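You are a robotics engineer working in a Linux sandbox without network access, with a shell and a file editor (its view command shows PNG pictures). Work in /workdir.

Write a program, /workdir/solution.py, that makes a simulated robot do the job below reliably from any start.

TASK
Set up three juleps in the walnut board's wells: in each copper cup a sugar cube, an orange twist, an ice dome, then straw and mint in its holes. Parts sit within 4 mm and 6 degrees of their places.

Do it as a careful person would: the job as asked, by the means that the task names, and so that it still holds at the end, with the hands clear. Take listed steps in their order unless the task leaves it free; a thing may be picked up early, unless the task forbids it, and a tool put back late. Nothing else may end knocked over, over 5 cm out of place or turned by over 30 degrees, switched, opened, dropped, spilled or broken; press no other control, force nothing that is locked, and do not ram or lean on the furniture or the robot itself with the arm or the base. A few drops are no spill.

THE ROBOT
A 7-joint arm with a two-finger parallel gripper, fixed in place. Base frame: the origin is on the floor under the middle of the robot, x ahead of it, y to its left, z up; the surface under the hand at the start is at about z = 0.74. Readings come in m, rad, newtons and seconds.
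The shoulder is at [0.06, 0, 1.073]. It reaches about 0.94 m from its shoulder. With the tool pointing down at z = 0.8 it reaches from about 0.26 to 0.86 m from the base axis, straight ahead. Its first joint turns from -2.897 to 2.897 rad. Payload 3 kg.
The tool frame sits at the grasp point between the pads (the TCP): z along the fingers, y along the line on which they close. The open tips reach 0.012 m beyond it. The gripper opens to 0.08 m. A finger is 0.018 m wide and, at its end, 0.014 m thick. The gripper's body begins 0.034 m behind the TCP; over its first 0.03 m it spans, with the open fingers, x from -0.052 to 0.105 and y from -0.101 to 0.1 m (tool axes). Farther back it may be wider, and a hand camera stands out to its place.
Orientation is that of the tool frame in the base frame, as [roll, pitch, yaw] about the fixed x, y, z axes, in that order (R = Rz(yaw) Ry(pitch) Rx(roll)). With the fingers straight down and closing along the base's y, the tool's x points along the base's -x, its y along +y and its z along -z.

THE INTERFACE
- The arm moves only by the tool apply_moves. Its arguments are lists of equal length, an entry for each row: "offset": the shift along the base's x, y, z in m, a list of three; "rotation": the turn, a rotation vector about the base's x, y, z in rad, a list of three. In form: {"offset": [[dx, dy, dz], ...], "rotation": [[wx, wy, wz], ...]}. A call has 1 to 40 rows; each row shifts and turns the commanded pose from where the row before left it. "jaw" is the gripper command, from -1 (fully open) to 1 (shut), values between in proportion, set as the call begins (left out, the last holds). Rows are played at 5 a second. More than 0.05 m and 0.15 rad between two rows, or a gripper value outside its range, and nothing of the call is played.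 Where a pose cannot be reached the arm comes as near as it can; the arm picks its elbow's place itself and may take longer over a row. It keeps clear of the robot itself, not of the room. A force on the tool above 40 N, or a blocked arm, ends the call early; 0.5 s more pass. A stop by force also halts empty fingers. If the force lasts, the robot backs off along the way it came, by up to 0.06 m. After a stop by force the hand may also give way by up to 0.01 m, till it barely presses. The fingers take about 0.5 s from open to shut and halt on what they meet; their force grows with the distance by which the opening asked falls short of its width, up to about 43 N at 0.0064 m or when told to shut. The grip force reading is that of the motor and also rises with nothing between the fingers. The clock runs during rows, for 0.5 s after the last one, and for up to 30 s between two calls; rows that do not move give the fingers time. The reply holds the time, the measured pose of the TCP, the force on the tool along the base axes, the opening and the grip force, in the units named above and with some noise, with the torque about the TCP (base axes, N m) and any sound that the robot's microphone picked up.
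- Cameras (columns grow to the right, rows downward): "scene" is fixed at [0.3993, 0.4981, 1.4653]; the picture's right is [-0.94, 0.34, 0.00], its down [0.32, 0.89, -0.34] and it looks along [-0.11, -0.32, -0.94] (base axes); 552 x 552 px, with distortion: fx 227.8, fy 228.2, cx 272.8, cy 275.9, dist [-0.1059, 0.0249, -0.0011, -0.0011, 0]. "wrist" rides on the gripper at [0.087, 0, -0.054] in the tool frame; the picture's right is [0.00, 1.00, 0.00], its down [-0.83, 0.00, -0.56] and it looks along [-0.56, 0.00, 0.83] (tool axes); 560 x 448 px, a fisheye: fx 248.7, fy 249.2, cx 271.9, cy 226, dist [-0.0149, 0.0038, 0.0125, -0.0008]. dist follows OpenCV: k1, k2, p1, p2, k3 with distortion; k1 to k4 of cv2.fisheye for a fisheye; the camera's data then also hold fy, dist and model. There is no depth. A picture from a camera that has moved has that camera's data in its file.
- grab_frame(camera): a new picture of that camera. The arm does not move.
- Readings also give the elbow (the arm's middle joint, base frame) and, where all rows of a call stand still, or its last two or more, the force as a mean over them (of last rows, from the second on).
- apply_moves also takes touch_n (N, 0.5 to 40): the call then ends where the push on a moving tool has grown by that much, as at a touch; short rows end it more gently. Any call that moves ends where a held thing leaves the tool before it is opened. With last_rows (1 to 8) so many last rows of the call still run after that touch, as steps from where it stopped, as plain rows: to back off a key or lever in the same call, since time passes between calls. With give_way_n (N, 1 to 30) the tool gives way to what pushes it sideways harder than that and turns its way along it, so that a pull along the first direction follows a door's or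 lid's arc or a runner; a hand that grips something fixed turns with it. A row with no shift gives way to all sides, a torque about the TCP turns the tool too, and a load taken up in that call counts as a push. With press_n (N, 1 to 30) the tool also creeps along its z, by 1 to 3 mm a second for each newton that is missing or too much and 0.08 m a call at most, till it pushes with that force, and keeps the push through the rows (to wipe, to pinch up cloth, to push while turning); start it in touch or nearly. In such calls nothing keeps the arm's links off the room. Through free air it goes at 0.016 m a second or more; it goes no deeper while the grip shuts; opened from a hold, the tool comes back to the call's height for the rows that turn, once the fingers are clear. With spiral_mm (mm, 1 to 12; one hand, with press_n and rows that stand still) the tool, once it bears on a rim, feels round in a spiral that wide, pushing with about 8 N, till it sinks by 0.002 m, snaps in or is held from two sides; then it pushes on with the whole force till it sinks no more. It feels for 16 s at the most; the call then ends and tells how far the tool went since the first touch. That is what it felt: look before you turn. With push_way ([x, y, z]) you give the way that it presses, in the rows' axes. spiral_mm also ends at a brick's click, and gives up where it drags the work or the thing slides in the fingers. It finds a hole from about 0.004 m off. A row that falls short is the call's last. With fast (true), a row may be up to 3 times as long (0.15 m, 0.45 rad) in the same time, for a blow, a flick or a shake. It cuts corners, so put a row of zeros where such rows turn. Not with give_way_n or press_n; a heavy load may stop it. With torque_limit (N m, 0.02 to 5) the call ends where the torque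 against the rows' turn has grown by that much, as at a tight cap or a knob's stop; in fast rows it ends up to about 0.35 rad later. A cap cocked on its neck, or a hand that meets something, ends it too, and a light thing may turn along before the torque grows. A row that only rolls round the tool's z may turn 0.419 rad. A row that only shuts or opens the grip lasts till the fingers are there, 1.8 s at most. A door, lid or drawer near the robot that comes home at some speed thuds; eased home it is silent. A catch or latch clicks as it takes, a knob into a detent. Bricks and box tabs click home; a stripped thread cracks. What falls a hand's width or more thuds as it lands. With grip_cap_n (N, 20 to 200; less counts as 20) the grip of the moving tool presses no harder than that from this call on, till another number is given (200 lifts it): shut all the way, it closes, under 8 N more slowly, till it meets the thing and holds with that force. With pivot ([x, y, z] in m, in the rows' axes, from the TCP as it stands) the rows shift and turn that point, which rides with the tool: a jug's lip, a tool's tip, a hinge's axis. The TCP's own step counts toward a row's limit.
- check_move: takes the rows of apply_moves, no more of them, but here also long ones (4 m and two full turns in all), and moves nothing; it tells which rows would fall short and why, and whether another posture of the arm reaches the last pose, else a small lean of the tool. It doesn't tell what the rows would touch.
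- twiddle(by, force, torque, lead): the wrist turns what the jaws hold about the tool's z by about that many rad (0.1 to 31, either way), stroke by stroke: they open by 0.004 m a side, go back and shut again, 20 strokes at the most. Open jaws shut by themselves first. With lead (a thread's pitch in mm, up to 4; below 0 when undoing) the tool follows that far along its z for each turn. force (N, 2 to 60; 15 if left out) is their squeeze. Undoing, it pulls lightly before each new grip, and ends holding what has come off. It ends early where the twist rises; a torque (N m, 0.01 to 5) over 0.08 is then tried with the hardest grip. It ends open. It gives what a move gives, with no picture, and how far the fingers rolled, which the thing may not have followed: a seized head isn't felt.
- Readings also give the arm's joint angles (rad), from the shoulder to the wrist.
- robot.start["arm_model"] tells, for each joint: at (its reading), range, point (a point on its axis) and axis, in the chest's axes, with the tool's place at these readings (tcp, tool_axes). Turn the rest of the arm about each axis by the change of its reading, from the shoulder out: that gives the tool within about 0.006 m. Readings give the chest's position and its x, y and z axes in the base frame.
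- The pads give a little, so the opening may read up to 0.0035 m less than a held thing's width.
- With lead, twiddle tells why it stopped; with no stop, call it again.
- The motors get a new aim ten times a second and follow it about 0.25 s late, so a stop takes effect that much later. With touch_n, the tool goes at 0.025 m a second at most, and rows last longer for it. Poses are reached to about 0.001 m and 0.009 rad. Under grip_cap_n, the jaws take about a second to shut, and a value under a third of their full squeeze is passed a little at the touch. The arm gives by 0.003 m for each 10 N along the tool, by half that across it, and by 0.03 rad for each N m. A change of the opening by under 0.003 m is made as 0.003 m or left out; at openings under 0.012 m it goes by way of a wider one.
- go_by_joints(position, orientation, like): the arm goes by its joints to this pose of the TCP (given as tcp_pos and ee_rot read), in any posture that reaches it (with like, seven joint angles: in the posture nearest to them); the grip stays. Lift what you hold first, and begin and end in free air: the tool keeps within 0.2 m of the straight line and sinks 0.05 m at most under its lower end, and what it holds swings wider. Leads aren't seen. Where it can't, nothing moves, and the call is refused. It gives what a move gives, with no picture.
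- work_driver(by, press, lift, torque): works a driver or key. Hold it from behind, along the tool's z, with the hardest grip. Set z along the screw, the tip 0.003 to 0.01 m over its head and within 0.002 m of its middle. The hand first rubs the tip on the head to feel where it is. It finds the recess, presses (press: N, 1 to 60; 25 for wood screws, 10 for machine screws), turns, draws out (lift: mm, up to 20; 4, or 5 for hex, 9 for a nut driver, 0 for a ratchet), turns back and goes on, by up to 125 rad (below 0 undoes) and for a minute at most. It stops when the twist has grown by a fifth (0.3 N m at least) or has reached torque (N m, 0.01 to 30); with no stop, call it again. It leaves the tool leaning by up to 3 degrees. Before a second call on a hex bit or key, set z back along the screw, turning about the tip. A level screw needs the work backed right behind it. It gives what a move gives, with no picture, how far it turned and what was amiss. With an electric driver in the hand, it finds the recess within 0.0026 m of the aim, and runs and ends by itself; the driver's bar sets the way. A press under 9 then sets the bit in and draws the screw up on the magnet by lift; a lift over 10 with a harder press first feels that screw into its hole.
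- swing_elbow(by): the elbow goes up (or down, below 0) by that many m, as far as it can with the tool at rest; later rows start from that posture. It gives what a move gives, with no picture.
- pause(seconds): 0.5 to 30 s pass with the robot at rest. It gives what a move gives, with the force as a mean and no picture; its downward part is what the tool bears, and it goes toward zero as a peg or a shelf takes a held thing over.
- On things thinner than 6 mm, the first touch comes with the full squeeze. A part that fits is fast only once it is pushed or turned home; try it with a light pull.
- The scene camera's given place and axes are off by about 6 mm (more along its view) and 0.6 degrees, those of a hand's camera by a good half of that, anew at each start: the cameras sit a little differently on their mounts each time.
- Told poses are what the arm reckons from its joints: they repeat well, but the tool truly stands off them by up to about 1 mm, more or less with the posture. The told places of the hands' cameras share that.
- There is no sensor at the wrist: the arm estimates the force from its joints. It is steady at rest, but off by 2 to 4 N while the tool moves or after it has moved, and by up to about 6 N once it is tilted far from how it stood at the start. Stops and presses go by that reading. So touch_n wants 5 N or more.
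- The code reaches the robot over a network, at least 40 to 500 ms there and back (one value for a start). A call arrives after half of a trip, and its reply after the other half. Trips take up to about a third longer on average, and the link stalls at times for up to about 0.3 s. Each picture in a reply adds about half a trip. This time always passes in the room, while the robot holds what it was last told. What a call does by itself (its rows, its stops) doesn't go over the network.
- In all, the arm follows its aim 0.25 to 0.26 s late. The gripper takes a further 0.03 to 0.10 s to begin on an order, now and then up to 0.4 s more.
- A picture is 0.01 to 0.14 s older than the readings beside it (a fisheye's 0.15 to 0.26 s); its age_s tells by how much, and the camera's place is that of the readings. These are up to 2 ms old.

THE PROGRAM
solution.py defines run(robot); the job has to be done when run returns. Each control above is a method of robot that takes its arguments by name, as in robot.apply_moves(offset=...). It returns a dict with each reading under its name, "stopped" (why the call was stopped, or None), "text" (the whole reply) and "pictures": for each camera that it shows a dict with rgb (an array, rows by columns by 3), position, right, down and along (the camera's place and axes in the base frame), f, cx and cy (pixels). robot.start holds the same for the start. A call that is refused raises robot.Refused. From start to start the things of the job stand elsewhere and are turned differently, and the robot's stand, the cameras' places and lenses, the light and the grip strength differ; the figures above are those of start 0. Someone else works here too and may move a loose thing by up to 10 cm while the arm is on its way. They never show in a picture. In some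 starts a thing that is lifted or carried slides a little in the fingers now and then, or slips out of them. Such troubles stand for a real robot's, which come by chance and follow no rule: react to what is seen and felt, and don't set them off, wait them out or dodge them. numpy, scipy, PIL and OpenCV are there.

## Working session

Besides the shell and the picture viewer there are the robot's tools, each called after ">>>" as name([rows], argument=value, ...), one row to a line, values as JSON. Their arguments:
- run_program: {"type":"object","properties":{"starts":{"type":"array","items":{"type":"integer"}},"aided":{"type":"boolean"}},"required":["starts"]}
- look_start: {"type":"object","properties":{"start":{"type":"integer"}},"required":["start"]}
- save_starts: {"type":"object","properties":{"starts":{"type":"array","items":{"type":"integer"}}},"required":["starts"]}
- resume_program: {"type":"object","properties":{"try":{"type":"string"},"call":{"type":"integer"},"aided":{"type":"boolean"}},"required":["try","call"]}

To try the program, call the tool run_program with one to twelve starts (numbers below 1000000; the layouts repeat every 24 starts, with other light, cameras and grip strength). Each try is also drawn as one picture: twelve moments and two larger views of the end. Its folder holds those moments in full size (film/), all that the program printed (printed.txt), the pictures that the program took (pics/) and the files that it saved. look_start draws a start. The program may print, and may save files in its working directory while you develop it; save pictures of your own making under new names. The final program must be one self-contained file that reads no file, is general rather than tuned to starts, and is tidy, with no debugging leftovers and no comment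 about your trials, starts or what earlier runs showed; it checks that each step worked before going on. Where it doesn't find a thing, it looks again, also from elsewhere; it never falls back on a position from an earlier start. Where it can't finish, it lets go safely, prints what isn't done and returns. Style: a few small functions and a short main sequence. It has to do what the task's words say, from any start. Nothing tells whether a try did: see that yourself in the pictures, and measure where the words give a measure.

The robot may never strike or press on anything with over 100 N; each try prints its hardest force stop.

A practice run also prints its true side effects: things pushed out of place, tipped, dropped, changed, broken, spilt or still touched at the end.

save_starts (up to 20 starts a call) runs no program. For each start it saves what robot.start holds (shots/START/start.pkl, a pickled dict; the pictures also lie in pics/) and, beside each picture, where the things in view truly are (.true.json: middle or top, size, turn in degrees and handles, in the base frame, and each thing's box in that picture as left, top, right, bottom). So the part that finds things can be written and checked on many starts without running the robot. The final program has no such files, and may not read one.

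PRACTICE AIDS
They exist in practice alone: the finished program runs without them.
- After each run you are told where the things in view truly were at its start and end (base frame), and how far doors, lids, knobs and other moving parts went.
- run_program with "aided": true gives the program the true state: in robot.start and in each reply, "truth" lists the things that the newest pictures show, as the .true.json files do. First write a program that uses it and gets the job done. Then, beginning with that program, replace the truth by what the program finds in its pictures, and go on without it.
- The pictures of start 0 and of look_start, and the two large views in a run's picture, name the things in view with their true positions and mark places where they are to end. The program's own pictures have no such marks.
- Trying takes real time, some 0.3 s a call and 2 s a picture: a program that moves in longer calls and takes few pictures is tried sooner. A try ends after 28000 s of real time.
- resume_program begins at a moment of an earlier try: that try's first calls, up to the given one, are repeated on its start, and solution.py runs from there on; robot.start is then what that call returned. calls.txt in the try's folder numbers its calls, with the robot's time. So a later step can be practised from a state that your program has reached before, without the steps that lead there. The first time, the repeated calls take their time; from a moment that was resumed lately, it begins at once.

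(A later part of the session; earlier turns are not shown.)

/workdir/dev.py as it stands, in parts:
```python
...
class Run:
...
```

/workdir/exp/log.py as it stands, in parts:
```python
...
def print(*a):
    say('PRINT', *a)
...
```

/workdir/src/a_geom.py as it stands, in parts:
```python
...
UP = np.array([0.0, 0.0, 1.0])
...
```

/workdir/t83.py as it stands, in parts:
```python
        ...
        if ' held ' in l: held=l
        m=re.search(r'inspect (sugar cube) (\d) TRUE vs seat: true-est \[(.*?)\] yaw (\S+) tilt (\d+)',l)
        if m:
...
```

```bash
cd /workdir; cat src/f_stick.py; cat dev.py
```

```text
# ------------------------------------------------------------------ finding straws and stalks

def leaf(picture):
    return ramp(np.minimum(-1.5 * picture.red - 0.6 * picture.blue, -0.9 * picture.blue + 0.05), 0.08, 0.32)


def soot(picture):
    return ramp(picture.light, -0.5, -1.15) * ramp(picture.red, 0.3, 0.15)


def thin(layer):
    """What is left of a layer without its broad patches."""
    return cv2.morphologyEx(layer, cv2.MORPH_TOPHAT, cv2.getStructuringElement(cv2.MORPH_ELLIPSE, (19, 19)))


def agreed_points(pictures, layers, middle, reach):
    """Points in the room on which the marked pixels of several pictures agree."""
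    rng, cloud, levels = np.random.default_rng(0), [], COUNTER + np.arange(0.001, 0.14, 0.002)
    wide = [cv2.dilate(layer, np.ones((2, 2))) for layer in layers]
    for picture, layer in zip(pictures, layers):
        smooth = cv2.GaussianBlur(layer, (0, 0), 1.5)
        crest = (smooth >= cv2.dilate(smooth, np.ones((1, 3)))) | (smooth >= cv2.dilate(smooth, np.ones((3, 1))))
        pixels = np.argwhere(crest & (layer > 0.5) & (picture.free > 0))[:, ::-1]
        if len(pixels):
            ground = picture.on_level(pixels, COUNTER + 0.03)
            pixels = pixels[np.maximum(np.abs(ground - middle)[:, :2].max(1) - reach,
                                       np.linalg.norm(ground - picture.place, axis=1) - 0.5) < 0.03]
        if len(pixels):
            pixels = rng.permutation(pixels)[:700]
            rays = picture.rays(pixels)[:, None]
            points = picture.place + rays * (levels[:, None] - picture.place[2]) / rays[..., 2:]
            others = [k for k, other in enumerate(pictures) if other is not picture]
            support = blend([pictures[k] for k in others], [wide[k] for k in others], points)
            cloud.append(points[np.arange(len(points)), support.argmax(1)][support.max(1) > 0.45])
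    return np.vstack(cloud + [np.zeros((0, 3))])


def straight_runs(cloud, most=8):
    """Stretches of a stick's length that a cloud covers well, as their middle and direction."""
    rng, runs, cloud = np.random.default_rng(0), [], thinned(cloud, 0.002)
    while len(cloud) > 10 and len(runs) < most:
        best = (0, None)
        for a in cloud[rng.integers(len(cloud), size=150)]:
            near = cloud[np.linalg.norm(cloud - a, axis=1) < 0.1] - a
            ways = unit(rng.permutation(near[np.linalg.norm(near, axis=1) > 0.03])[:30])
            along = ways @ near.T
            close = (near ** 2).sum(1) - along ** 2 < 0.0025 ** 2
            for k in np.argsort(-close.sum(1))[:6]:
                covered = len(np.unique(np.round(along[k, close[k]] / 0.004)))
                if covered > best[0]:
                    best = (covered, near[close[k]] + a)
        if best[0] < 9:
            break
        middle = best[1].mean(0)
        way = np.linalg.svd(best[1] - middle, full_matrices=False)[2][0]
        runs.append((middle, way))
        along = (cloud - middle) @ way
        cloud = cloud[(np.linalg.norm(cloud - middle - np.outer(along, way), axis=1) > 0.007) | (abs(along) > 0.1)]
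    return runs


def fit_line(pictures, layers, start, end, radius):
    """Fits a stretch of a stick to the stripes that it makes in the pictures; tells the share that was met."""
    share = 0.0
    for reach in (0.005, 0.003):
        way, steps = unit(end - start), np.linspace(0, 1, 24)[:, None]
        points, span, marks = start + steps * (end - start), np.arange(-40, 41) * (reach + 2 * radius) / 40, []
        stripe = np.where(np.abs(span) < radius, 1.0, -1.0)[np.abs(span) < 2 * radius]
        for picture, layer in zip(pictures, layers):
            across = unit(np.cross(way, points - picture.place))
            pixels, weight = picture.view_of(points[:, None] + span[:, None] * across[:, None])
            slant = np.linalg.norm(np.cross(way, unit(points - picture.place)), axis=1)
            match = ndimage.correlate1d(picture.at(layer, pixels), 2 * stripe / len(stripe), mode="nearest")
            match[:, np.abs(span) > reach] = -1.0
            crest = np.maximum(match - 0.7 * match.max(1, keepdims=True), 0.0) + 1e-9
            spot = points + across * (crest @ span / crest.sum(1))[:, None]
            normal = unit(np.cross(way, spot - picture.place))
            marks.append(np.c_[steps, normal, (normal * spot).sum(1), weight.min(1) * slant ** 2, match.max(1)])
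        marks = np.vstack(marks)
        step, normal, level = marks[:, :1], marks[:, 1:4], marks[:, 4]
        weight, clear = marks[:, 5] / (marks[:, 5].max() + 1e-9), ramp(marks[:, 6], 0.15, 0.45)
        rows = np.c_[(1 - step) * normal, step * normal]
        ends = prior = np.r_[start, end]
        for _ in range(8):
            gap = (rows @ ends - level) / 0.0006
            trust = weight * clear / (1 + gap ** 2)
            ends = prior + np.linalg.solve((rows.T * trust) @ rows + 0.01 * np.eye(6), (rows.T * trust) @ (level - rows @ prior))
        start, end = ends[:3], ends[3:]
        share = (weight * clear * (np.abs(gap) < 2)).sum() / (weight.sum() + 1e-9)
    return start, end, share


def line_end(pictures, layers, guess, way, reach):
    """Where a stripe that runs along way stops, near the guess, and how sharply."""
    span = np.arange(-reach, reach, 0.0004)
    profile = blend(pictures, layers, guess + np.outer(span, way))
    drop = -ndimage.gaussian_filter1d(profile, 5.0, order=1, mode="nearest")
    return guess + span[drop.argmax()] * way, drop.max() * 12.5


def fit_mint(pictures, middle, way):
    """The stalk whose stem runs through middle."""
    layers, span = [leaf(p) for p in pictures], np.arange(-0.11, 0.11, 0.002)
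    line = middle + np.outer(span, way)
    green = [ramp(-1.5 * p.red - 0.6 * p.blue, 0.12, 0.3) for p in pictures]
    bulk = ndimage.gaussian_filter1d(blend(pictures, green, line[:, None] + ring_round(way, 0.007)).mean(1), 2.5)
    core, options = blend(pictures, layers, line), []
    for side in (1, -1):
        behind = side * (span[:, None] - span)
        stem = (behind > 0.015) & (behind < CROWN)
        score = np.minimum(bulk, 0.6) + 0.2 * bulk + (stem * (core - bulk)).sum(1) / 47
        options.append((score.max(), side, score.argmax()))
    _, side, at = max(options)
    low, high, share = fit_line(pictures, layers, line[at] - 0.1 * side * way, line[at] - 0.022 * side * way, STEM_RADIUS)
    way = unit(high - low)
    foot, sharp = line_end(pictures, layers, low - 0.011 * way, -way, 0.008)
    if sharp < 0.3:
        foot = low + (0.1 - CROWN) * way
    grounded = min(foot[2], (foot + CROWN * way)[2] - 0.012) < COUNTER + 0.03
    return Part(MINT, foot, bearing(way), way, quality=share * (bulk[at] > 0.3) * grounded)


def find_mint(pictures, middle, reach):
    cloud = agreed_points(pictures, [thin(leaf(p)) for p in pictures], middle, reach + 0.06)
    return sure([fit_mint(pictures, *run) for run in straight_runs(cloud)], 0.42)


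def fit_straw(pictures, middle, way):
    """The straw that runs through middle, measured from its upper end."""
    layers, way = [soot(p) for p in pictures], way * np.sign(way[2] + 1e-9)
    low, high, _ = fit_line(pictures, layers, middle - 0.025 * way, middle + 0.025 * way, STRAW_RADIUS)
    way = unit(high - low)
    line = (low + high) / 2 + np.outer(np.arange(-0.02, 0.11, 0.002), way)
    stripe = blend(pictures, layers, line) - blend(pictures, layers, line[:, None] + ring_round(way, 0.009)).mean(1)
    top = line[np.argmax(np.cumsum(stripe - 0.25))]
    low, high, share = fit_line(pictures, layers, top - 0.08 * way, top - 0.008 * way, STRAW_RADIUS)
    way = unit(high - low)
    top, _ = line_end(pictures, layers, high + 0.008 * way, way, 0.012)
    foot = top - STICK * way
    if way[2] > 0.95 and abs(foot[2] - COUNTER - 0.012) < 0.014:
        return Part(STRAW, foot + (COUNTER + 0.006 - foot[2]) * way, way=way, quality=share)
    return Part(STRAW, foot, way=way, quality=0.0)


def find_straws(pictures, middle, reach):
    cloud = agreed_points(pictures, [thin(soot(p)) for p in pictures], middle, reach)
    return sure([fit_straw(pictures, *run) for run in straight_runs(cloud[cloud[:, 2] > COUNTER + 0.04], 12)], 0.6)


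def stain(kind, picture):
    return leaf(picture) if kind is MINT else soot(picture)


def fit_planted(kind, pictures, seat):
    """The straw or stalk that stands in a dome's hole."""
    layers = [stain(kind, picture) for picture in pictures]
    rises = np.linspace(0.006, 0.034 if kind is MINT else 0.062, 8)[:, None]
    trials = np.stack(np.meshgrid(*[np.linspace(-1, 1, count) for count in (7, 7, 1, 13, 13, 1)]), -1).reshape(-1, 1, 6)
    lines = seat + HOLE_DEPTH * UP + trials[..., :3] * [0.0045, 0.0045, 0] + rises * (UP + trials[..., 3:] * [0.16, 0.16, 0])
    line = lines[blend(pictures, [cv2.GaussianBlur(layer, (0, 0), 2) for layer in layers], lines).mean(1).argmax()]
    low, high, share = fit_line(pictures, layers, line[0], line[-1], kind.outline[0][1])
    way = unit(high - low)
    return Part(kind, low + way * (seat[2] - low[2]) / way[2], way=way, quality=share)


def fit_held(picture, kind, pose):
    """The straw or stalk that hangs from the fingers about at this pose, measured by its free end."""
    layers, radius = [stain(kind, picture)], kind.outline[0][1]
    length = pose.inverse()(picture.tool.p)[2]
    low, high, share = fit_line([picture], layers, pose(0.008 * UP), pose((length - 0.03) * UP), radius)
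    way = unit(high - low)
    end, sharp = line_end([picture], layers, low - 0.008 * way, -way, 0.025)
    lens = picture.place + radius * unit(np.cross(way, np.cross(end - picture.place, way)))
    top, ray = high + 0.03 * way - lens, unit(end - picture.place)
    foot = lens + ray * (ray @ top + np.sqrt(max((ray @ top) ** 2 - top @ top + length ** 2, 0.0)))
    return hung(kind, pose, foot, lens + top, share * (sharp > 0.3))


def still_shows(picture, part):
    """Tells whether a picture from just over a part shows it where it is thought to be."""
    kind = part.kind
    if kind in (STRAW, MINT):
        line = part.pose(np.outer(np.linspace(0.06, 0.115, 12), UP))
        return blend([picture], [cv2.dilate(stain(kind, picture), np.ones((7, 7)))], line).mean() > 0.5
    if part.way[2] < 0.9:
        return True
    seen, least = {CUP: lambda: (fit_cup([picture], part.pose(CUP_HEIGHT * UP)), 0.55),
                   DOME: lambda: (fit_dome([picture], part.pose(HOLE_HEIGHT * UP), part.yaw), 0.6),
                   CUBE: lambda: (fit_cube([picture], part.pose(CUBE_SIDE * UP)), 0.6),
                   TWIST: lambda: (fit_twist([picture], part.pose(TWIST_TOP * UP)), 0.35)}[kind]()
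    return seen.quality > least and apart(seen.foot, part.foot) < 0.004


FINDERS = {BOARD.name: find_boards, CUP.name: find_cups, CUBE.name: find_cubes, TWIST.name: find_twists,
           DOME.name: find_domes, STRAW.name: find_straws, MINT.name: find_mint}


def find(kind, pictures, middle, reach, **where):
    """The things of a kind that the pictures show within reach of a place, the best seen first."""
    return [part for part in FINDERS[kind.name](pictures, middle, reach, **where) if apart(part.middle, middle) < reach]
import glob,pickle,time,sys
exec(''.join(open(f).read() for f in sorted(glob.glob('/workdir/src/*.py'))))
COUNTER=0.74
def loadset(s,mount=None):
    d=pickle.load(open(f'/workdir/data/s{s}.pkl','rb'))
    if mount is None:
        try: mount=pickle.load(open('/workdir/data/mounts.pkl','rb'))[s]
        except Exception: mount=np.zeros(6)
    white=white_of([v['pic'] for v in d['views']])
    P=[Picture(v['pic'],Pose(v['p'],v['R']),v['width'],mount,white) for v in d['views']]
    return P,d
def truth(d,name): return [t for t in d['truth'] if name in t['name']]
def save(f,im): cv2.imwrite('/workdir/v/'+f,np.clip(im,0,255).astype(np.uint8)[...,::-1] if im.ndim==3 else np.clip(im,0,255).astype(np.uint8))
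def tile(ims,cols):
    ims=list(ims)
    while len(ims)%cols: ims.append(np.zeros_like(ims[0]))
    return np.vstack([np.hstack(ims[i:i+cols]) for i in range(0,len(ims),cols)])
np.set_printoptions(linewidth=170,suppress=True,precision=2)
class Run:
    def __init__(s,name):
        s.dir=glob.glob(f'/workdir/runs/{name}*')[0] if '_' not in name else '/workdir/runs/'+name
        s.L=pickle.load(open(s.dir+'/log.pkl','rb')); s.F=s.L['frames']
        names=sorted(glob.glob(s.dir+'/pics/*_wrist.png'),key=lambda n:int(n.split('/')[-1].split('_')[0]))[1:]
        for f,n in zip(s.F,names): f['file']=n
    def rgb(s,f): return cv2.imread(f['file'])[...,::-1]
    def pic(s,f): return Picture({**f['cam'],'rgb':s.rgb(f)},Pose(f['p'],f['R']),f['width'],s.L['mount'],s.L['white'])
    def sel(s,tag=None,kind=None,well=None): return [f for f in s.F if (tag is None or f['tag']==tag) and (kind is None or f['step'] and kind in f['step'][0]) and (well is None or f['step'] and f['step'][1]==well)]
def label(im,t):
    im=np.ascontiguousarray(im).astype(np.uint8); cv2.putText(im,str(t),(3,13),0,0.45,(255,255,0),1); return im
NM={'cup':CUP,'cube':CUBE,'twist':TWIST,'dome':DOME,'straw':STRAW,'mint':MINT,'board':BOARD}
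def true_part(t):
    k=next((k for n,k in NM.items() if n in t['name'] and 'block' not in t['name']),None)
    if k is None: return None
    return Part(k,np.array(t['centre'])-UP*(k.outline[-1][0]/2 if k.outline else 0.011),np.radians(t['yaw']))
def relief_of(r):
    rel=Relief.__new__(Relief); rel.grid=Grid(r.L['middle'],0.8,0.002); rel.fixed=r.L['fixed']; return rel
import os
def scene(s):
    f=f'/workdir/data/scene{s}.pkl'
    if os.path.exists(f): d=pickle.load(open(f,'rb'))
    else:
        r=Run(sorted(os.path.basename(os.path.dirname(x)) for x in glob.glob(f'/workdir/runs/*_start{s}/log.pkl'))[-1])
        P=[r.pic(f) for f in r.F if not f['step']][-31:]; o,n=r.L['middle'],r.L['far']; mid=o-0.1*heading(n)-0.03*heading(n+np.pi/2)
        parts=[(k.name,f.pose.p,f.pose.R) for k in KINDS for f in find(k,P,mid,0.45)[:3]]
        d=dict(o=o,n=n,parts=parts,points=surfaces(P),plain=plain_marble(P,o),start=r.L['start']); pickle.dump(d,open(f,'wb'))
    parts=[]
    for name,p,R in d['parts']:
        q=Part([k for k in KINDS if k.name==name][0],p); q.pose=Pose(p,R); parts.append(q)
    return d,parts
ALL=[72,73,74,3,100,101,102,103,104,105,106,107,108,109,110,111,16,17,18,19,20,21,22,23]
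def sweep_of(s):
    d,parts=scene(s); r=Run(os.path.basename(d['run'])); r.L['mount']=d['mount']
    return [r.pic(f) for f in r.F if f['tag']=='survey'][-31:]
def ortho(P,mid,far,reach,cell,z=COUNTER+0.01):
    n=int(reach/cell); v,u=np.mgrid[-n:n,-n:n]*cell
    pts=np.float32(at_height(mid,z)+u[...,None]*heading(far-np.pi/2)-v[...,None]*heading(far))
    tot=w=0
    for p in P:
        px,wt=p.view_of(pts); wt=(wt/20)**6
        tot=tot+p.at(np.float32(p.rgb),px)*wt[...,None]; w=w+wt
    return tot/(w[...,None]+1e-20)
```

```bash
cd /workdir; cat > t110.py <<'E'
from dev import *
import sys
for d in sorted(glob.glob('/workdir/runs/%s_start*'%sys.argv[1])):
    r=Run(os.path.basename(d)); print('==',os.path.basename(d))
    S=r.L['seats']
    for w in (2,1,0):
        if ('mint stalk',w) not in S: continue
        p,R=S['mint stalk',w]; prev=None; out=[]
        for f in r.F:
            ts=[t for t in f['truth'] if 'mint' in t['name'] and 'block' not in t['name'] and np.linalg.norm(np.array(t['centre'])-p-0.062*UP)<0.012]
            if not ts: continue
            t=ts[0]; off=(np.array(t['centre'])-p-0.062*UP)@R*1e3
            held=f['load']=='mint stalk' and np.linalg.norm((f['p']-p)[:2])<0.02
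            k=('H' if held else '')+'%.0f,%.0f/%d'%(off[0],off[1],t['tilt'])
            if held: k='H'
            if k!=prev: out.append('%d:%s'%(r.L['calls'][f['call']-1]['time_s'],k)); prev=k
        print(w,' '.join(out))
E
python3 t110.py 051; ls runs/051_start112; python3 -c "
from dev import *
r=Run('051_start112'); print([t for t in r.F[-1]['truth'] if 'mint' in t['name']][:1])"
```

```text
== 051_start112
2 1237:-4,-4/8 1261:-4,-3/7 1277:H 1290:-5,0/4 1314:-5,1/4 1335:H 1348:-5,0/4 1373:-5,-1/4 1397:H 1411:-5,0/4
1 
0 2006:1,-4/7 2049:H 2065:-5,1/2
== 051_start113
2 1589:-4,-2/8 1621:-3,-2/8 1643:H 1653:-4,1/4 1693:-4,-0/4 1717:H 1726:-4,-0/5 1782:H 1791:-4,-2/4 1823:-4,-1/4 1847:H 1857:-4,1/4
1 2160:1,-2/8 2216:H 2228:-4,-2/7 2284:H 2293:-4,0/6
0 
== 051_start114
2 1378:3,-3/7 1429:H 1437:-4,-0/6 1476:-4,-1/6 1498:H 1506:-4,-0/6 1557:H 1566:-4,-1/6 1596:-4,-1/5 1620:H 1628:-4,-1/5 1659:-4,-2/5 1677:H 1685:-4,-3/8 1722:-4,-4/8 1746:H 1755:-4,-0/6 1785:-4,-0/5 1804:H 1813:-4,-0/6 1844:-4,-1/6 1861:H 1870:-4,-1/6 1920:H 1929:-5,-0/6 1985:H 1994:-4,-0/6 2043:H 2052:-4,-0/6 2101:H 2111:-4,-0/6 2142:-5,-0/6 2162:H 2192:-4,-1/6
1 2296:2,-4/7 2329:2,-3/7 2349:H 2360:-6,-3/8 2418:H 2426:-5,-0/6 2482:H 2491:-5,-1/4 2541:H 2549:-5,-0/4 2581:-5,-1/4 2603:H 2612:-4,-0/4
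0 
== 051_start115
2 1923:-3,-4/8 1948:-3,-3/7 1963:H 1982:-4,-1/2 2828:-4,-1/3
1 2134:3,3/7 2173:H 2194:-4,3/8 2232:H 2250:-4,3/8 2274:-4,2/7 2286:H 2311:-4,3/8 2347:H 2364:-4,3/8 2387:-3,4/8 2406:H 2426:-3,4/6 2463:H 2480:-4,3/8 2516:H 2542:-4,3/8 2565:-3,5/8 2596:H 2610:3,3/7 2634:3,3/8 2646:H 2662:-3,4/8 2693:-3,4/7 2705:H 2724:-4,4/8 2761:H 2779:-3,4/6 2803:-3,3/6 2819:H 2842:-3,4/8
0 2946:4,3/7 2972:4,2/7 2990:H 3005:-3,3/8 3042:H 3060:-3,3/6 3097:H 3116:-4,0/6 3154:H 3175:-4,-2/6 3214:H 3232:-3,-2/8 3269:H 3292:-3,-3/8 3329:H 3347:-3,-2/3 3370:-3,-1/2 3384:H 3409:-4,-3/6 3433:-4,-3/7 3448:H 3466:-4,-3/8 3505:H 3522:-3,-3/8 3563:H 3582:-3,0/2 3605:-3,1/2 3619:H 3635:-4,-2/3
== 051_start116
2 1461:3,-3/7 1523:H 1530:-5,1/5 1580:H 1588:-4,-1/4
1 1723:3,3/7 1784:H 1793:-4,0/3 1823:-4,1/4 1853:H 1861:-3,-4/6 1892:-4,-4/6 1913:H 1922:-4,-4/8 1971:H 1980:-4,0/4 2012:-4,1/4 2033:H 2041:-4,-1/6 2093:H 2102:-3,0/3
0 
== 051_start118
2 1680:-3,-3/8 1707:-2,-2/7 1725:H 1733:-2,-0/5 1864:-0,3/8 1876:6,3/7 1896:-0,3/6
1 1823:2,-2/0 1864:2,-1/0
0 2009:-3,-4/8 2078:H 2086:-3,0/2
== 051_start119
2 
== 051_start131
2 
1 1427:3,4/7 1469:2,3/7 1494:H 1502:-3,-0/2
0 
calls.txt
film
film.png
log.pkl
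log.txt
pics
printed.txt
solution.py
[{'name': 'mint stalk', 'centre': [0.388, 0.279, 0.881], 'size': [0.033, 0.031, 0.124], 'yaw': -48.0, 'tilt': 4, 'foot_top_z': [0.818, 0.944]}]
```

```bash
cd /workdir; for f in runs/0[0-4]*/log.txt; do grep -H "inspect mint" $f | sed -e 's/runs.//; s/.log.txt//; s/TRUE vs seat: true-est//; s/  */ /g' | awk '{printf "%s ", $0; print ""}' ; done | sed -e 's/inspect mint stalk//; s/yaw [-0-9.]* //g' | cut -c1-150 | head -90; ls exp; ls runs | awk -F_ '{print $1}' | uniq -c | awk '{printf "%s:%s ",$2,$1}'
```

```text
028_start48: 964 1004.1  2 [-1.2 -5. 0.1] tilt 7 | seen foot [-2.2 1.5 0. ] mid [ 3.6 -4. -0.5] tilt 7.4 q 0.99 
028_start48:1001 1052.7  2 [ 3.8 -1. 0.1] tilt 6 | seen foot [-2.2 -2.2 0. ] mid [ 3.8 2.5 -0.5] tilt 7.0 q 1.00 
028_start48:1036 1100.2  2 [-0.2 -5. 0.1] tilt 7 | seen foot [-2. 2.2 0. ] mid [ 3.9 -3.4 -0.5] tilt 7.5 q 1.00 
028_start48:1073 1149.3  2 [ 3.8 -1. 0.1] tilt 5 | seen foot [-2.3 -0.1 0. ] mid [ 3.9 2. -0.3] tilt 6.0 q 1.00 
039_start72:1363 2256.2  2 [4.6 1.4 0.6] tilt 7 | seen foot [-3.5 -2. 0. ] mid [ 1.9 4. -0.5] tilt 7.4 q 1.00 
039_start72:1394 2317.1  2 [0.6 5.4 0.6] tilt 8 | seen foot [ 2.9 -1.8 0. ] mid [-3.1 4.1 -0.6] tilt 7.8 q 0.98 
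039_start72:1425 2378.7  2 [-0.4 -4.6 0.6] tilt 7 | seen foot [-1.6 2.8 0. ] mid [ 3.6 -3.2 -0.5] tilt 7.3 q 1.00 
039_start72:1457 2440.6  2 [ 4.6 -0.6 0.6] tilt 7 | seen foot [-1.6 -3.7 0. ] mid [ 4. 2.4 -0.5] tilt 7.6 q 1.00 
039_start72:1488 2501.8  2 [-4.4 2.4 0.6] tilt 4 | seen foot [-1.1 0.6 0. ] mid [-4.5 -1.8 -0.1] tilt 3.9 q 1.00 
039_start72:1527 2579.3  2 [-1.4 -5.6 0.6] tilt 6 | seen foot [-2.3 -2.5 0. ] mid [ 3.4 -4.7 -0.3] tilt 5.6 q 1.00 
039_start72:1558 2639.6  2 [-0.4 4.4 0.6] tilt 8 | seen foot [ 2.5 -4.2 0. ] mid [-3.2 2.1 -0.6] tilt 7.9 q 0.99 
039_start72:1591 2702.6  2 [-2.4 -1.6 0.6] tilt 6 | seen foot [1.5 3.7 0. ] mid [ 0.1 -2.4 -0.3] tilt 5.8 q 1.00 
039_start72:1622 2763.4  2 [1.6 3.4 0.6] tilt 5 | seen foot [-1. -2.8 0. ] mid [-1.1 3.5 -0.3] tilt 5.9 q 1.00 
039_start72:1652 2822.2  2 [-3.4 0.4 0.6] tilt 8 | seen foot [3.1 3.4 0. ] mid [-2.6 -2.3 -0.5] tilt 7.5 q 1.00 
039_start72:1682 2881.1  2 [-2.4 -2.6 0.6] tilt 5 | seen foot [0.2 2.2 0. ] mid [ 0.3 -4. -0.3] tilt 5.7 q 1.00 
039_start72:1715 2945.3  2 [1.6 3.4 0.6] tilt 3 | seen foot [ 0.9 -1. 0. ] mid [-0.7 2.8 -0.1] tilt 3.8 q 1.00 
039_start78:1804 2444.2  2 [-3.6 -0.9 0.4] tilt 5 | seen foot [-2.7 1.3 0. ] mid [ 2.8 0.7 -0.2] tilt 5.1 q 1.00 
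039_start78:1833 2493.1  2 [ 3.4 -1.9 0.4] tilt 8 | seen foot [ 2.1 -4.3 0. ] mid [-4. 1.6 -0.6] tilt 7.9 q 1.00 
039_start78:1873 2552.9  2 [-1.6 4.1 0.4] tilt 4 | seen foot [1. 0.5 0. ] mid [ 1.4 -4.1 -0.2] tilt 4.3 q 1.00 
039_start78:1905 2604.3  2 [-1.6 -2.9 0.4] tilt 3 | seen foot [-0.4 -0.3 0. ] mid [ 1.9 2.8 -0.1] tilt 3.6 q 1.00 
039_start78:1934 2652.4  2 [ 3.4 -1.9 0.4] tilt 8 | seen foot [ 2.3 -4.5 0. ] mid [-3.6 1.6 -0.6] tilt 7.8 q 1.00 
039_start78:1963 2701.2  2 [-2.6 1.1 0.4] tilt 6 | seen foot [0.7 5.3 0. ] mid [ 2.8 -0.6 -0.3] tilt 5.8 q 1.00 
039_start78:1997 2754.4  2 [-1.6 -2.9 0.4] tilt 5 | seen foot [ 0.9 -3.2 0. ] mid [ 1.3 2.9 -0.3] tilt 5.6 q 1.00 
039_start79:1331 1921.4  2 [ 2.7 -3.1 0.3] tilt 8 | seen foot [ 4. -1.9 0. ] mid [-3.1 2.9 -0.6] tilt 7.9 q 0.98 
039_start79:1349 1958.5  2 [ 4.7 -1.1 0.3] tilt 8 | seen foot [ 1.4 -4.4 0. ] mid [-4.7 1.2 -0.5] tilt 7.6 q 0.98 
039_start79:1382 2012.3  2 [4.7 3.9 0.3] tilt 8 | seen foot [1.6 1.9 0. ] mid [-4.5 -3.7 -0.5] tilt 7.6 q 1.00 
039_start79:1413 2063.7  2 [-1.3 4.9 0.3] tilt 6 | seen foot [-1.5 1.7 0. ] mid [ 1.1 -4.2 -0.3] tilt 5.9 q 1.00 
039_start79:1444 2115.4  2 [ 4.7 -3.1 0.3] tilt 7 | seen foot [ 1.6 -0.9 0. ] mid [-4.4 3.3 -0.4] tilt 6.8 q 0.98 
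039_start79:1474 2166.2  2 [3.7 2.9 0.3] tilt 8 | seen foot [2. 2.6 0. ] mid [-3.8 -3.3 -0.6] tilt 7.6 q 1.00 
039_start79:1507 2220.1  2 [-2.3 3.9 0.3] tilt 6 | seen foot [0.2 1.7 0. ] mid [ 2.4 -4.1 -0.3] tilt 5.8 q 1.00 
039_start79:1537 2270.5  2 [ 3.7 -2.1 0.3] tilt 7 | seen foot [ 2.2 -1.1 0. ] mid [-4.2 2.1 -0.4] tilt 6.6 q 0.99 
039_start79:1567 2322.6  2 [3.7 3.9 0.3] tilt 8 | seen foot [2. 2.6 0. ] mid [-3.2 -3.9 -0.6] tilt 7.7 q 1.00 
039_start79:1596 2372.0  2 [-3.3 4.9 0.3] tilt 7 | seen foot [-3.3 0.3 0. ] mid [ 3.3 -5.1 -0.6] tilt 7.9 q 1.00 
039_start79:1626 2423.5  2 [-0.3 0.9 0.3] tilt 4 | seen foot [ 0.2 -5.9 0. ] mid [-0.1 -1.1 -0.2] tilt 4.4 q 1.00 
043_start100:1132 1695.4  2 [ 3.3 -0.3 0. ] tilt 6 | seen foot [-0.7 -4.2 0. ] mid [-3.3 2.3 -0.4] tilt 6.4 q 1.00 
043_start100:1169 1756.4  2 [1.3 1.7 0. ] tilt 6 | seen foot [ 2.4 -0.8 0. ] mid [-3.7 0.1 -0.3] tilt 5.6 q 1.00 
043_start102: 853 1205.5  2 [2. 4. 0.1] tilt 8 | seen foot [3.7 3. 0. ] mid [-2.2 -3. -0.6] tilt 7.8 q 1.00 
043_start102: 906 1277.9  2 [ 3. -2. 0.1] tilt 8 | seen foot [ 1.9 -3.5 0. ] mid [-3.8 2.3 -0.5] tilt 7.6 q 1.00 
043_start102: 946 1339.0  2 [ 3. -0. 0.1] tilt 6 | seen foot [2.2 0. 0. ] mid [-3.5 0.7 -0.3] tilt 5.3 q 1.00 
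043_start102:1053 1532.7  1 [ 3.5 -2.5 0.3] tilt 8 | seen foot [ 1.8 -3.3 0. ] mid [-3.9 2.7 -0.5] tilt 7.6 q 1.00 
043_start102:1124 1628.5  1 [-2.5 1.5 0.3] tilt 5 | seen foot [-3.2 1.2 0. ] mid [ 2.4 -0.2 -0.3] tilt 5.3 q 0.99 
043_start103: 971 1321.8  2 [-3.5 -2.4 0.6] tilt 7 | seen foot [-2.5 -2.9 0. ] mid [ 3.3 2.6 -0.5] tilt 7.4 q 1.00 
043_start103: 982 1346.9  2 [-3.5 -2.4 0.6] tilt 7 | seen foot [-2.5 -3.2 0. ] mid [ 3.1 2.7 -0.5] tilt 7.5 q 0.99 
043_start103: 996 1379.2  2 [-3.5 -2.4 0.6] tilt 7 | seen foot [-2.4 -3.1 0. ] mid [ 3.3 2.6 -0.5] tilt 7.4 q 1.00 
043_start103:1007 1404.2  2 [-3.5 -2.4 0.6] tilt 7 | seen foot [-2.4 -3.1 0. ] mid [ 3.3 2.6 -0.5] tilt 7.4 q 0.99 
043_start103:1021 1436.4  2 [-3.5 -2.4 0.6] tilt 7 | seen foot [-2.4 -3.3 0. ] mid [ 3.2 2.5 -0.5] tilt 7.4 q 1.00 
043_start103:1032 1461.4  2 [-3.5 -2.4 0.6] tilt 7 | seen foot [-2.1 -3.3 0. ] mid [ 3.3 2.5 -0.5] tilt 7.3 q 1.00 
043_start103:1046 1493.6  2 [-3.5 -2.4 0.6] tilt 7 | seen foot [-2.5 -3.3 0. ] mid [ 3.1 2.5 -0.5] tilt 7.4 q 1.00 
043_start103:1057 1518.6  2 [-3.5 -2.4 0.6] tilt 7 | seen foot [-2.2 -3.2 0. ] mid [ 3.3 2.6 -0.5] tilt 7.4 q 0.99 
043_start103:1071 1550.8  2 [-3.5 -2.4 0.6] tilt 7 | seen foot [-2.2 -3.3 0. ] mid [ 3.4 2.5 -0.5] tilt 7.5 q 1.00 
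043_start103:1082 1575.8  2 [-3.5 -2.4 0.6] tilt 7 | seen foot [-2.8 -2.6 0. ] mid [ 3.2 2.8 -0.5] tilt 7.5 q 1.00 
043_start103:1096 1608.0  2 [-3.5 -2.4 0.6] tilt 7 | seen foot [-2.3 -3.1 0. ] mid [ 3.3 2.6 -0.5] tilt 7.3 q 1.00 
043_start103:1107 1633.0  2 [-3.5 -2.4 0.6] tilt 7 | seen foot [-2.3 -3.1 0. ] mid [ 3.2 2.6 -0.5] tilt 7.3 q 0.99 
043_start103:1121 1665.2  2 [-3.5 -2.4 0.6] tilt 7 | seen foot [-2.2 -3.1 0. ] mid [ 3.3 2.5 -0.5] tilt 7.3 q 1.00 
043_start103:1318 1971.7  1 [-4.7 3.5 1.1] tilt 7 | seen foot [-1.6 3.1 0. ] mid [ 4.1 -2.9 -0.5] tilt 7.6 q 1.00 
043_start103:1355 2030.7  1 [1.3 0.5 1.1] tilt 4 | seen foot [ 2.2 -0.2 0. ] mid [-1.7 -0.1 -0.1] tilt 3.6 q 1.00 
043_start103:1490 2265.3  0 [-2.6 -2.7 0.8] tilt 7 | seen foot [-2.9 -2.4 0. ] mid [ 3. 3. -0.5] tilt 7.3 q 1.00 
043_start103:1564 2359.1  0 [-2.6 1.3 0.8] tilt 4 | seen foot [-1.8 -0.7 0. ] mid [ 2.6 -0.5 -0.2] tilt 4.1 q 1.00 
043_start104: 730 1071.8  2 [ 2.8 -4.8 -2.4] tilt 7 | seen foot [-2.2 2.2 0. ] mid [ 3.7 -3.9 -0.6] tilt 7.8 q 1.00 
043_start104: 772 1137.1  2 [-2.2 -0.8 -1.4] tilt 3 | seen foot [ 0.4 -0.7 0. ] mid [-2.8 -0.3 -0.1] tilt 3.0 q 1.00 
043_start104:1007 1566.5  1 [-2.2 0.4 -1.1] tilt 6 | seen foot [ 3.9 -0.7 0. ] mid [-2. 0.1 -0.3] tilt 5.5 q 1.00 
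043_start104:1053 1640.0  1 [-2.2 -0.6 -1.1] tilt 6 | seen foot [ 4.3 -0. 0. ] mid [-2.1 -0.9 -0.3] tilt 5.9 q 1.00 
043_start104:1097 1707.7  1 [-3.2 -2.6 -1.1] tilt 6 | seen foot [0.5 2.9 0. ] mid [-2.9 -3.1 -0.4] tilt 6.4 q 1.00 
043_start104:1139 1777.2  1 [-4.2 -1.6 -1.1] tilt 8 | seen foot [2.2 3.5 0. ] mid [-3.4 -2.5 -0.5] tilt 7.6 q 1.00 
043_start104:1186 1857.4  1 [ 2.8 -2.6 -1.1] tilt 7 | seen foot [-2.2 3.7 0. ] mid [ 3.3 -2.1 -0.5] tilt 7.4 q 1.00 
043_start104:1228 1931.7  1 [ 2.8 -3.6 -1.1] tilt 7 | seen foot [-2.1 3.2 0. ] mid [ 3.6 -2.4 -0.5] tilt 7.4 q 1.00 
043_start104:1281 2015.9  1 [ 2.8 -3.6 -1.1] tilt 8 | seen foot [-1.1 3.9 0. ] mid [ 4.1 -2.4 -0.5] tilt 7.6 q 1.00 
043_start104:1324 2091.0  1 [ 2.8 -2.6 -1.1] tilt 6 | seen foot [-2. 1.1 0. ] mid [ 3.5 -2.1 -0.3] tilt 6.0 q 1.00 
043_start104:1377 2175.0  1 [-1.2 -3.6 -1.1] tilt 6 | seen foot [-0.6 3. 0. ] mid [-0.3 -3.6 -0.3] tilt 6.1 q 1.00 
043_start106:1034 1352.8  2 [-2.4 -2.6 -0.2] tilt 7 | seen foot [-2.5 -2.6 0. ] mid [ 3. 2.8 -0.5] tilt 7.2 q 1.00 
043_start106:1048 1383.7  2 [-2.4 -2.6 -0.2] tilt 7 | seen foot [-3. -2.7 0. ] mid [ 2.9 2.8 -0.5] tilt 7.4 q 1.00 
043_start106:1059 1407.4  2 [-2.4 -2.6 -0.2] tilt 7 | seen foot [-2.6 -2.7 0. ] mid [ 2.9 2.9 -0.5] tilt 7.2 q 1.00 
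043_start106:1073 1438.2  2 [-2.4 -2.6 -0.2] tilt 7 | seen foot [-2.7 -2.5 0. ] mid [ 3. 2.9 -0.5] tilt 7.2 q 1.00 
043_start106:1084 1462.0  2 [-2.4 -2.6 -0.2] tilt 7 | seen foot [-2.5 -2.8 0. ] mid [ 2.9 2.7 -0.5] tilt 7.1 q 1.00 
043_start106:1098 1493.0  2 [-2.4 -2.6 -0.2] tilt 7 | seen foot [-2.7 -2.8 0. ] mid [ 2.9 2.8 -0.5] tilt 7.3 q 1.00 
043_start106:1109 1516.8  2 [-2.4 -2.6 -0.2] tilt 7 | seen foot [-2.8 -2.7 0. ] mid [ 2.9 2.9 -0.5] tilt 7.3 q 1.00 
043_start106:1123 1547.7  2 [-2.4 -2.6 -0.2] tilt 7 | seen foot [-2.6 -2.7 0. ] mid [ 2.9 2.8 -0.5] tilt 7.2 q 1.00 
043_start106:1134 1571.5  2 [-2.4 -2.6 -0.2] tilt 7 | seen foot [-3. -2.3 0. ] mid [ 2.9 3. -0.5] tilt 7.4 q 1.00 
043_start106:1148 1602.2  2 [-2.4 -2.6 -0.2] tilt 7 | seen foot [-2.7 -2.7 0. ] mid [ 3. 2.8 -0.5] tilt 7.3 q 1.00 
043_start106:1159 1626.4  2 [-2.4 -2.6 -0.2] tilt 7 | seen foot [-2.7 -2.8 0. ] mid [ 3. 2.8 -0.5] tilt 7.4 q 1.00 
043_start106:1173 1657.3  2 [-2.4 -2.6 -0.2] tilt 7 | seen foot [-2.6 -2.6 0. ] mid [ 2.9 2.9 -0.5] tilt 7.2 q 1.00 
043_start106:1520 2153.9  1 [-91.3 -12.4 -0.1] tilt 7 | seen None 
043_start106:1653 2365.3  1 [-91.3 -12.4 -0.1] tilt 7 | seen None 
043_start107:1629 1839.7  2 [ 152.3 123. -125.8] tilt 88 | seen foot [-3.9 -4.6 0. ] mid [ 1.5 1.5 -0.5] tilt 7.5 q 1.00 
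043_start107:1668 1897.4  2 [ 152.3 123. -125.8] tilt 88 | seen foot [-4.5 0.5 0. ] mid [ 1.4 -3.4 -0.4] tilt 6.5 q 1.00 
043_start107:1719 1964.8  2 [ 152.3 123. -125.8] tilt 88 | seen foot [-3.1 1.7 0. ] mid [ 1.3 -3.8 -0.4] tilt 6.4 q 1.00 
043_start107:1763 2027.4  2 [ 152.3 123. -125.8] tilt 88 | seen foot [-4. 2.9 0. ] mid [ 1.6 -2.7 -0.5] tilt 7.3 q 1.00 
043_start107:1805 2087.1  2 [ 152.3 123. -125.8] tilt 88 | seen foot [-3.1 -0.6 0. ] mid [ 1.2 2.7 -0.2] tilt 5.0 q 1.00 
043_start108:1058 1476.8  2 [-3.3 -0.5 -1.3] tilt 3 | seen foot [0.9 0.3 0. ] mid [-1.3 -2.9 -0.1] tilt 3.5 q 1.00 
043_start108:1289 1821.3  1 [-0.1 -3.6 -1.2] tilt 7 | seen foot [-2.9 3. 0. ] mid [ 2.7 -2.7 -0.5] tilt 7.4 q 1.00 
common.py
d1.py
d2.py
e1.py
e2.py
e3.py
e4.py
e5.py
e6.py
e7.py
h.py
l1.py
l2.py
l3.py
log.py
m1.py
m2.py
m3.py
m4.py
m5.py
p1.py
s1.py
s2.py
s3.py
s4.py
s5.py
spiral.py
sv.py
x.py
003:1 004:1 005:1 006:1 007:1 008:3 009:11 010:10 011:1 012:1 013:1 014:8 015:1 016:1 017:1 018:1 019:4 020:1 021:1 022:1 023:1 024:1 025:1 026:1 027:2 028:1 029:1 030:1 031:1 032:1 033:3 034:1 035:1 036:4 037:4 038:2 039:12 040:2 041:1 042:8 043:12 044:1 045:4 046:9 047:6 048:4 049:4 050:4 051:8 
```

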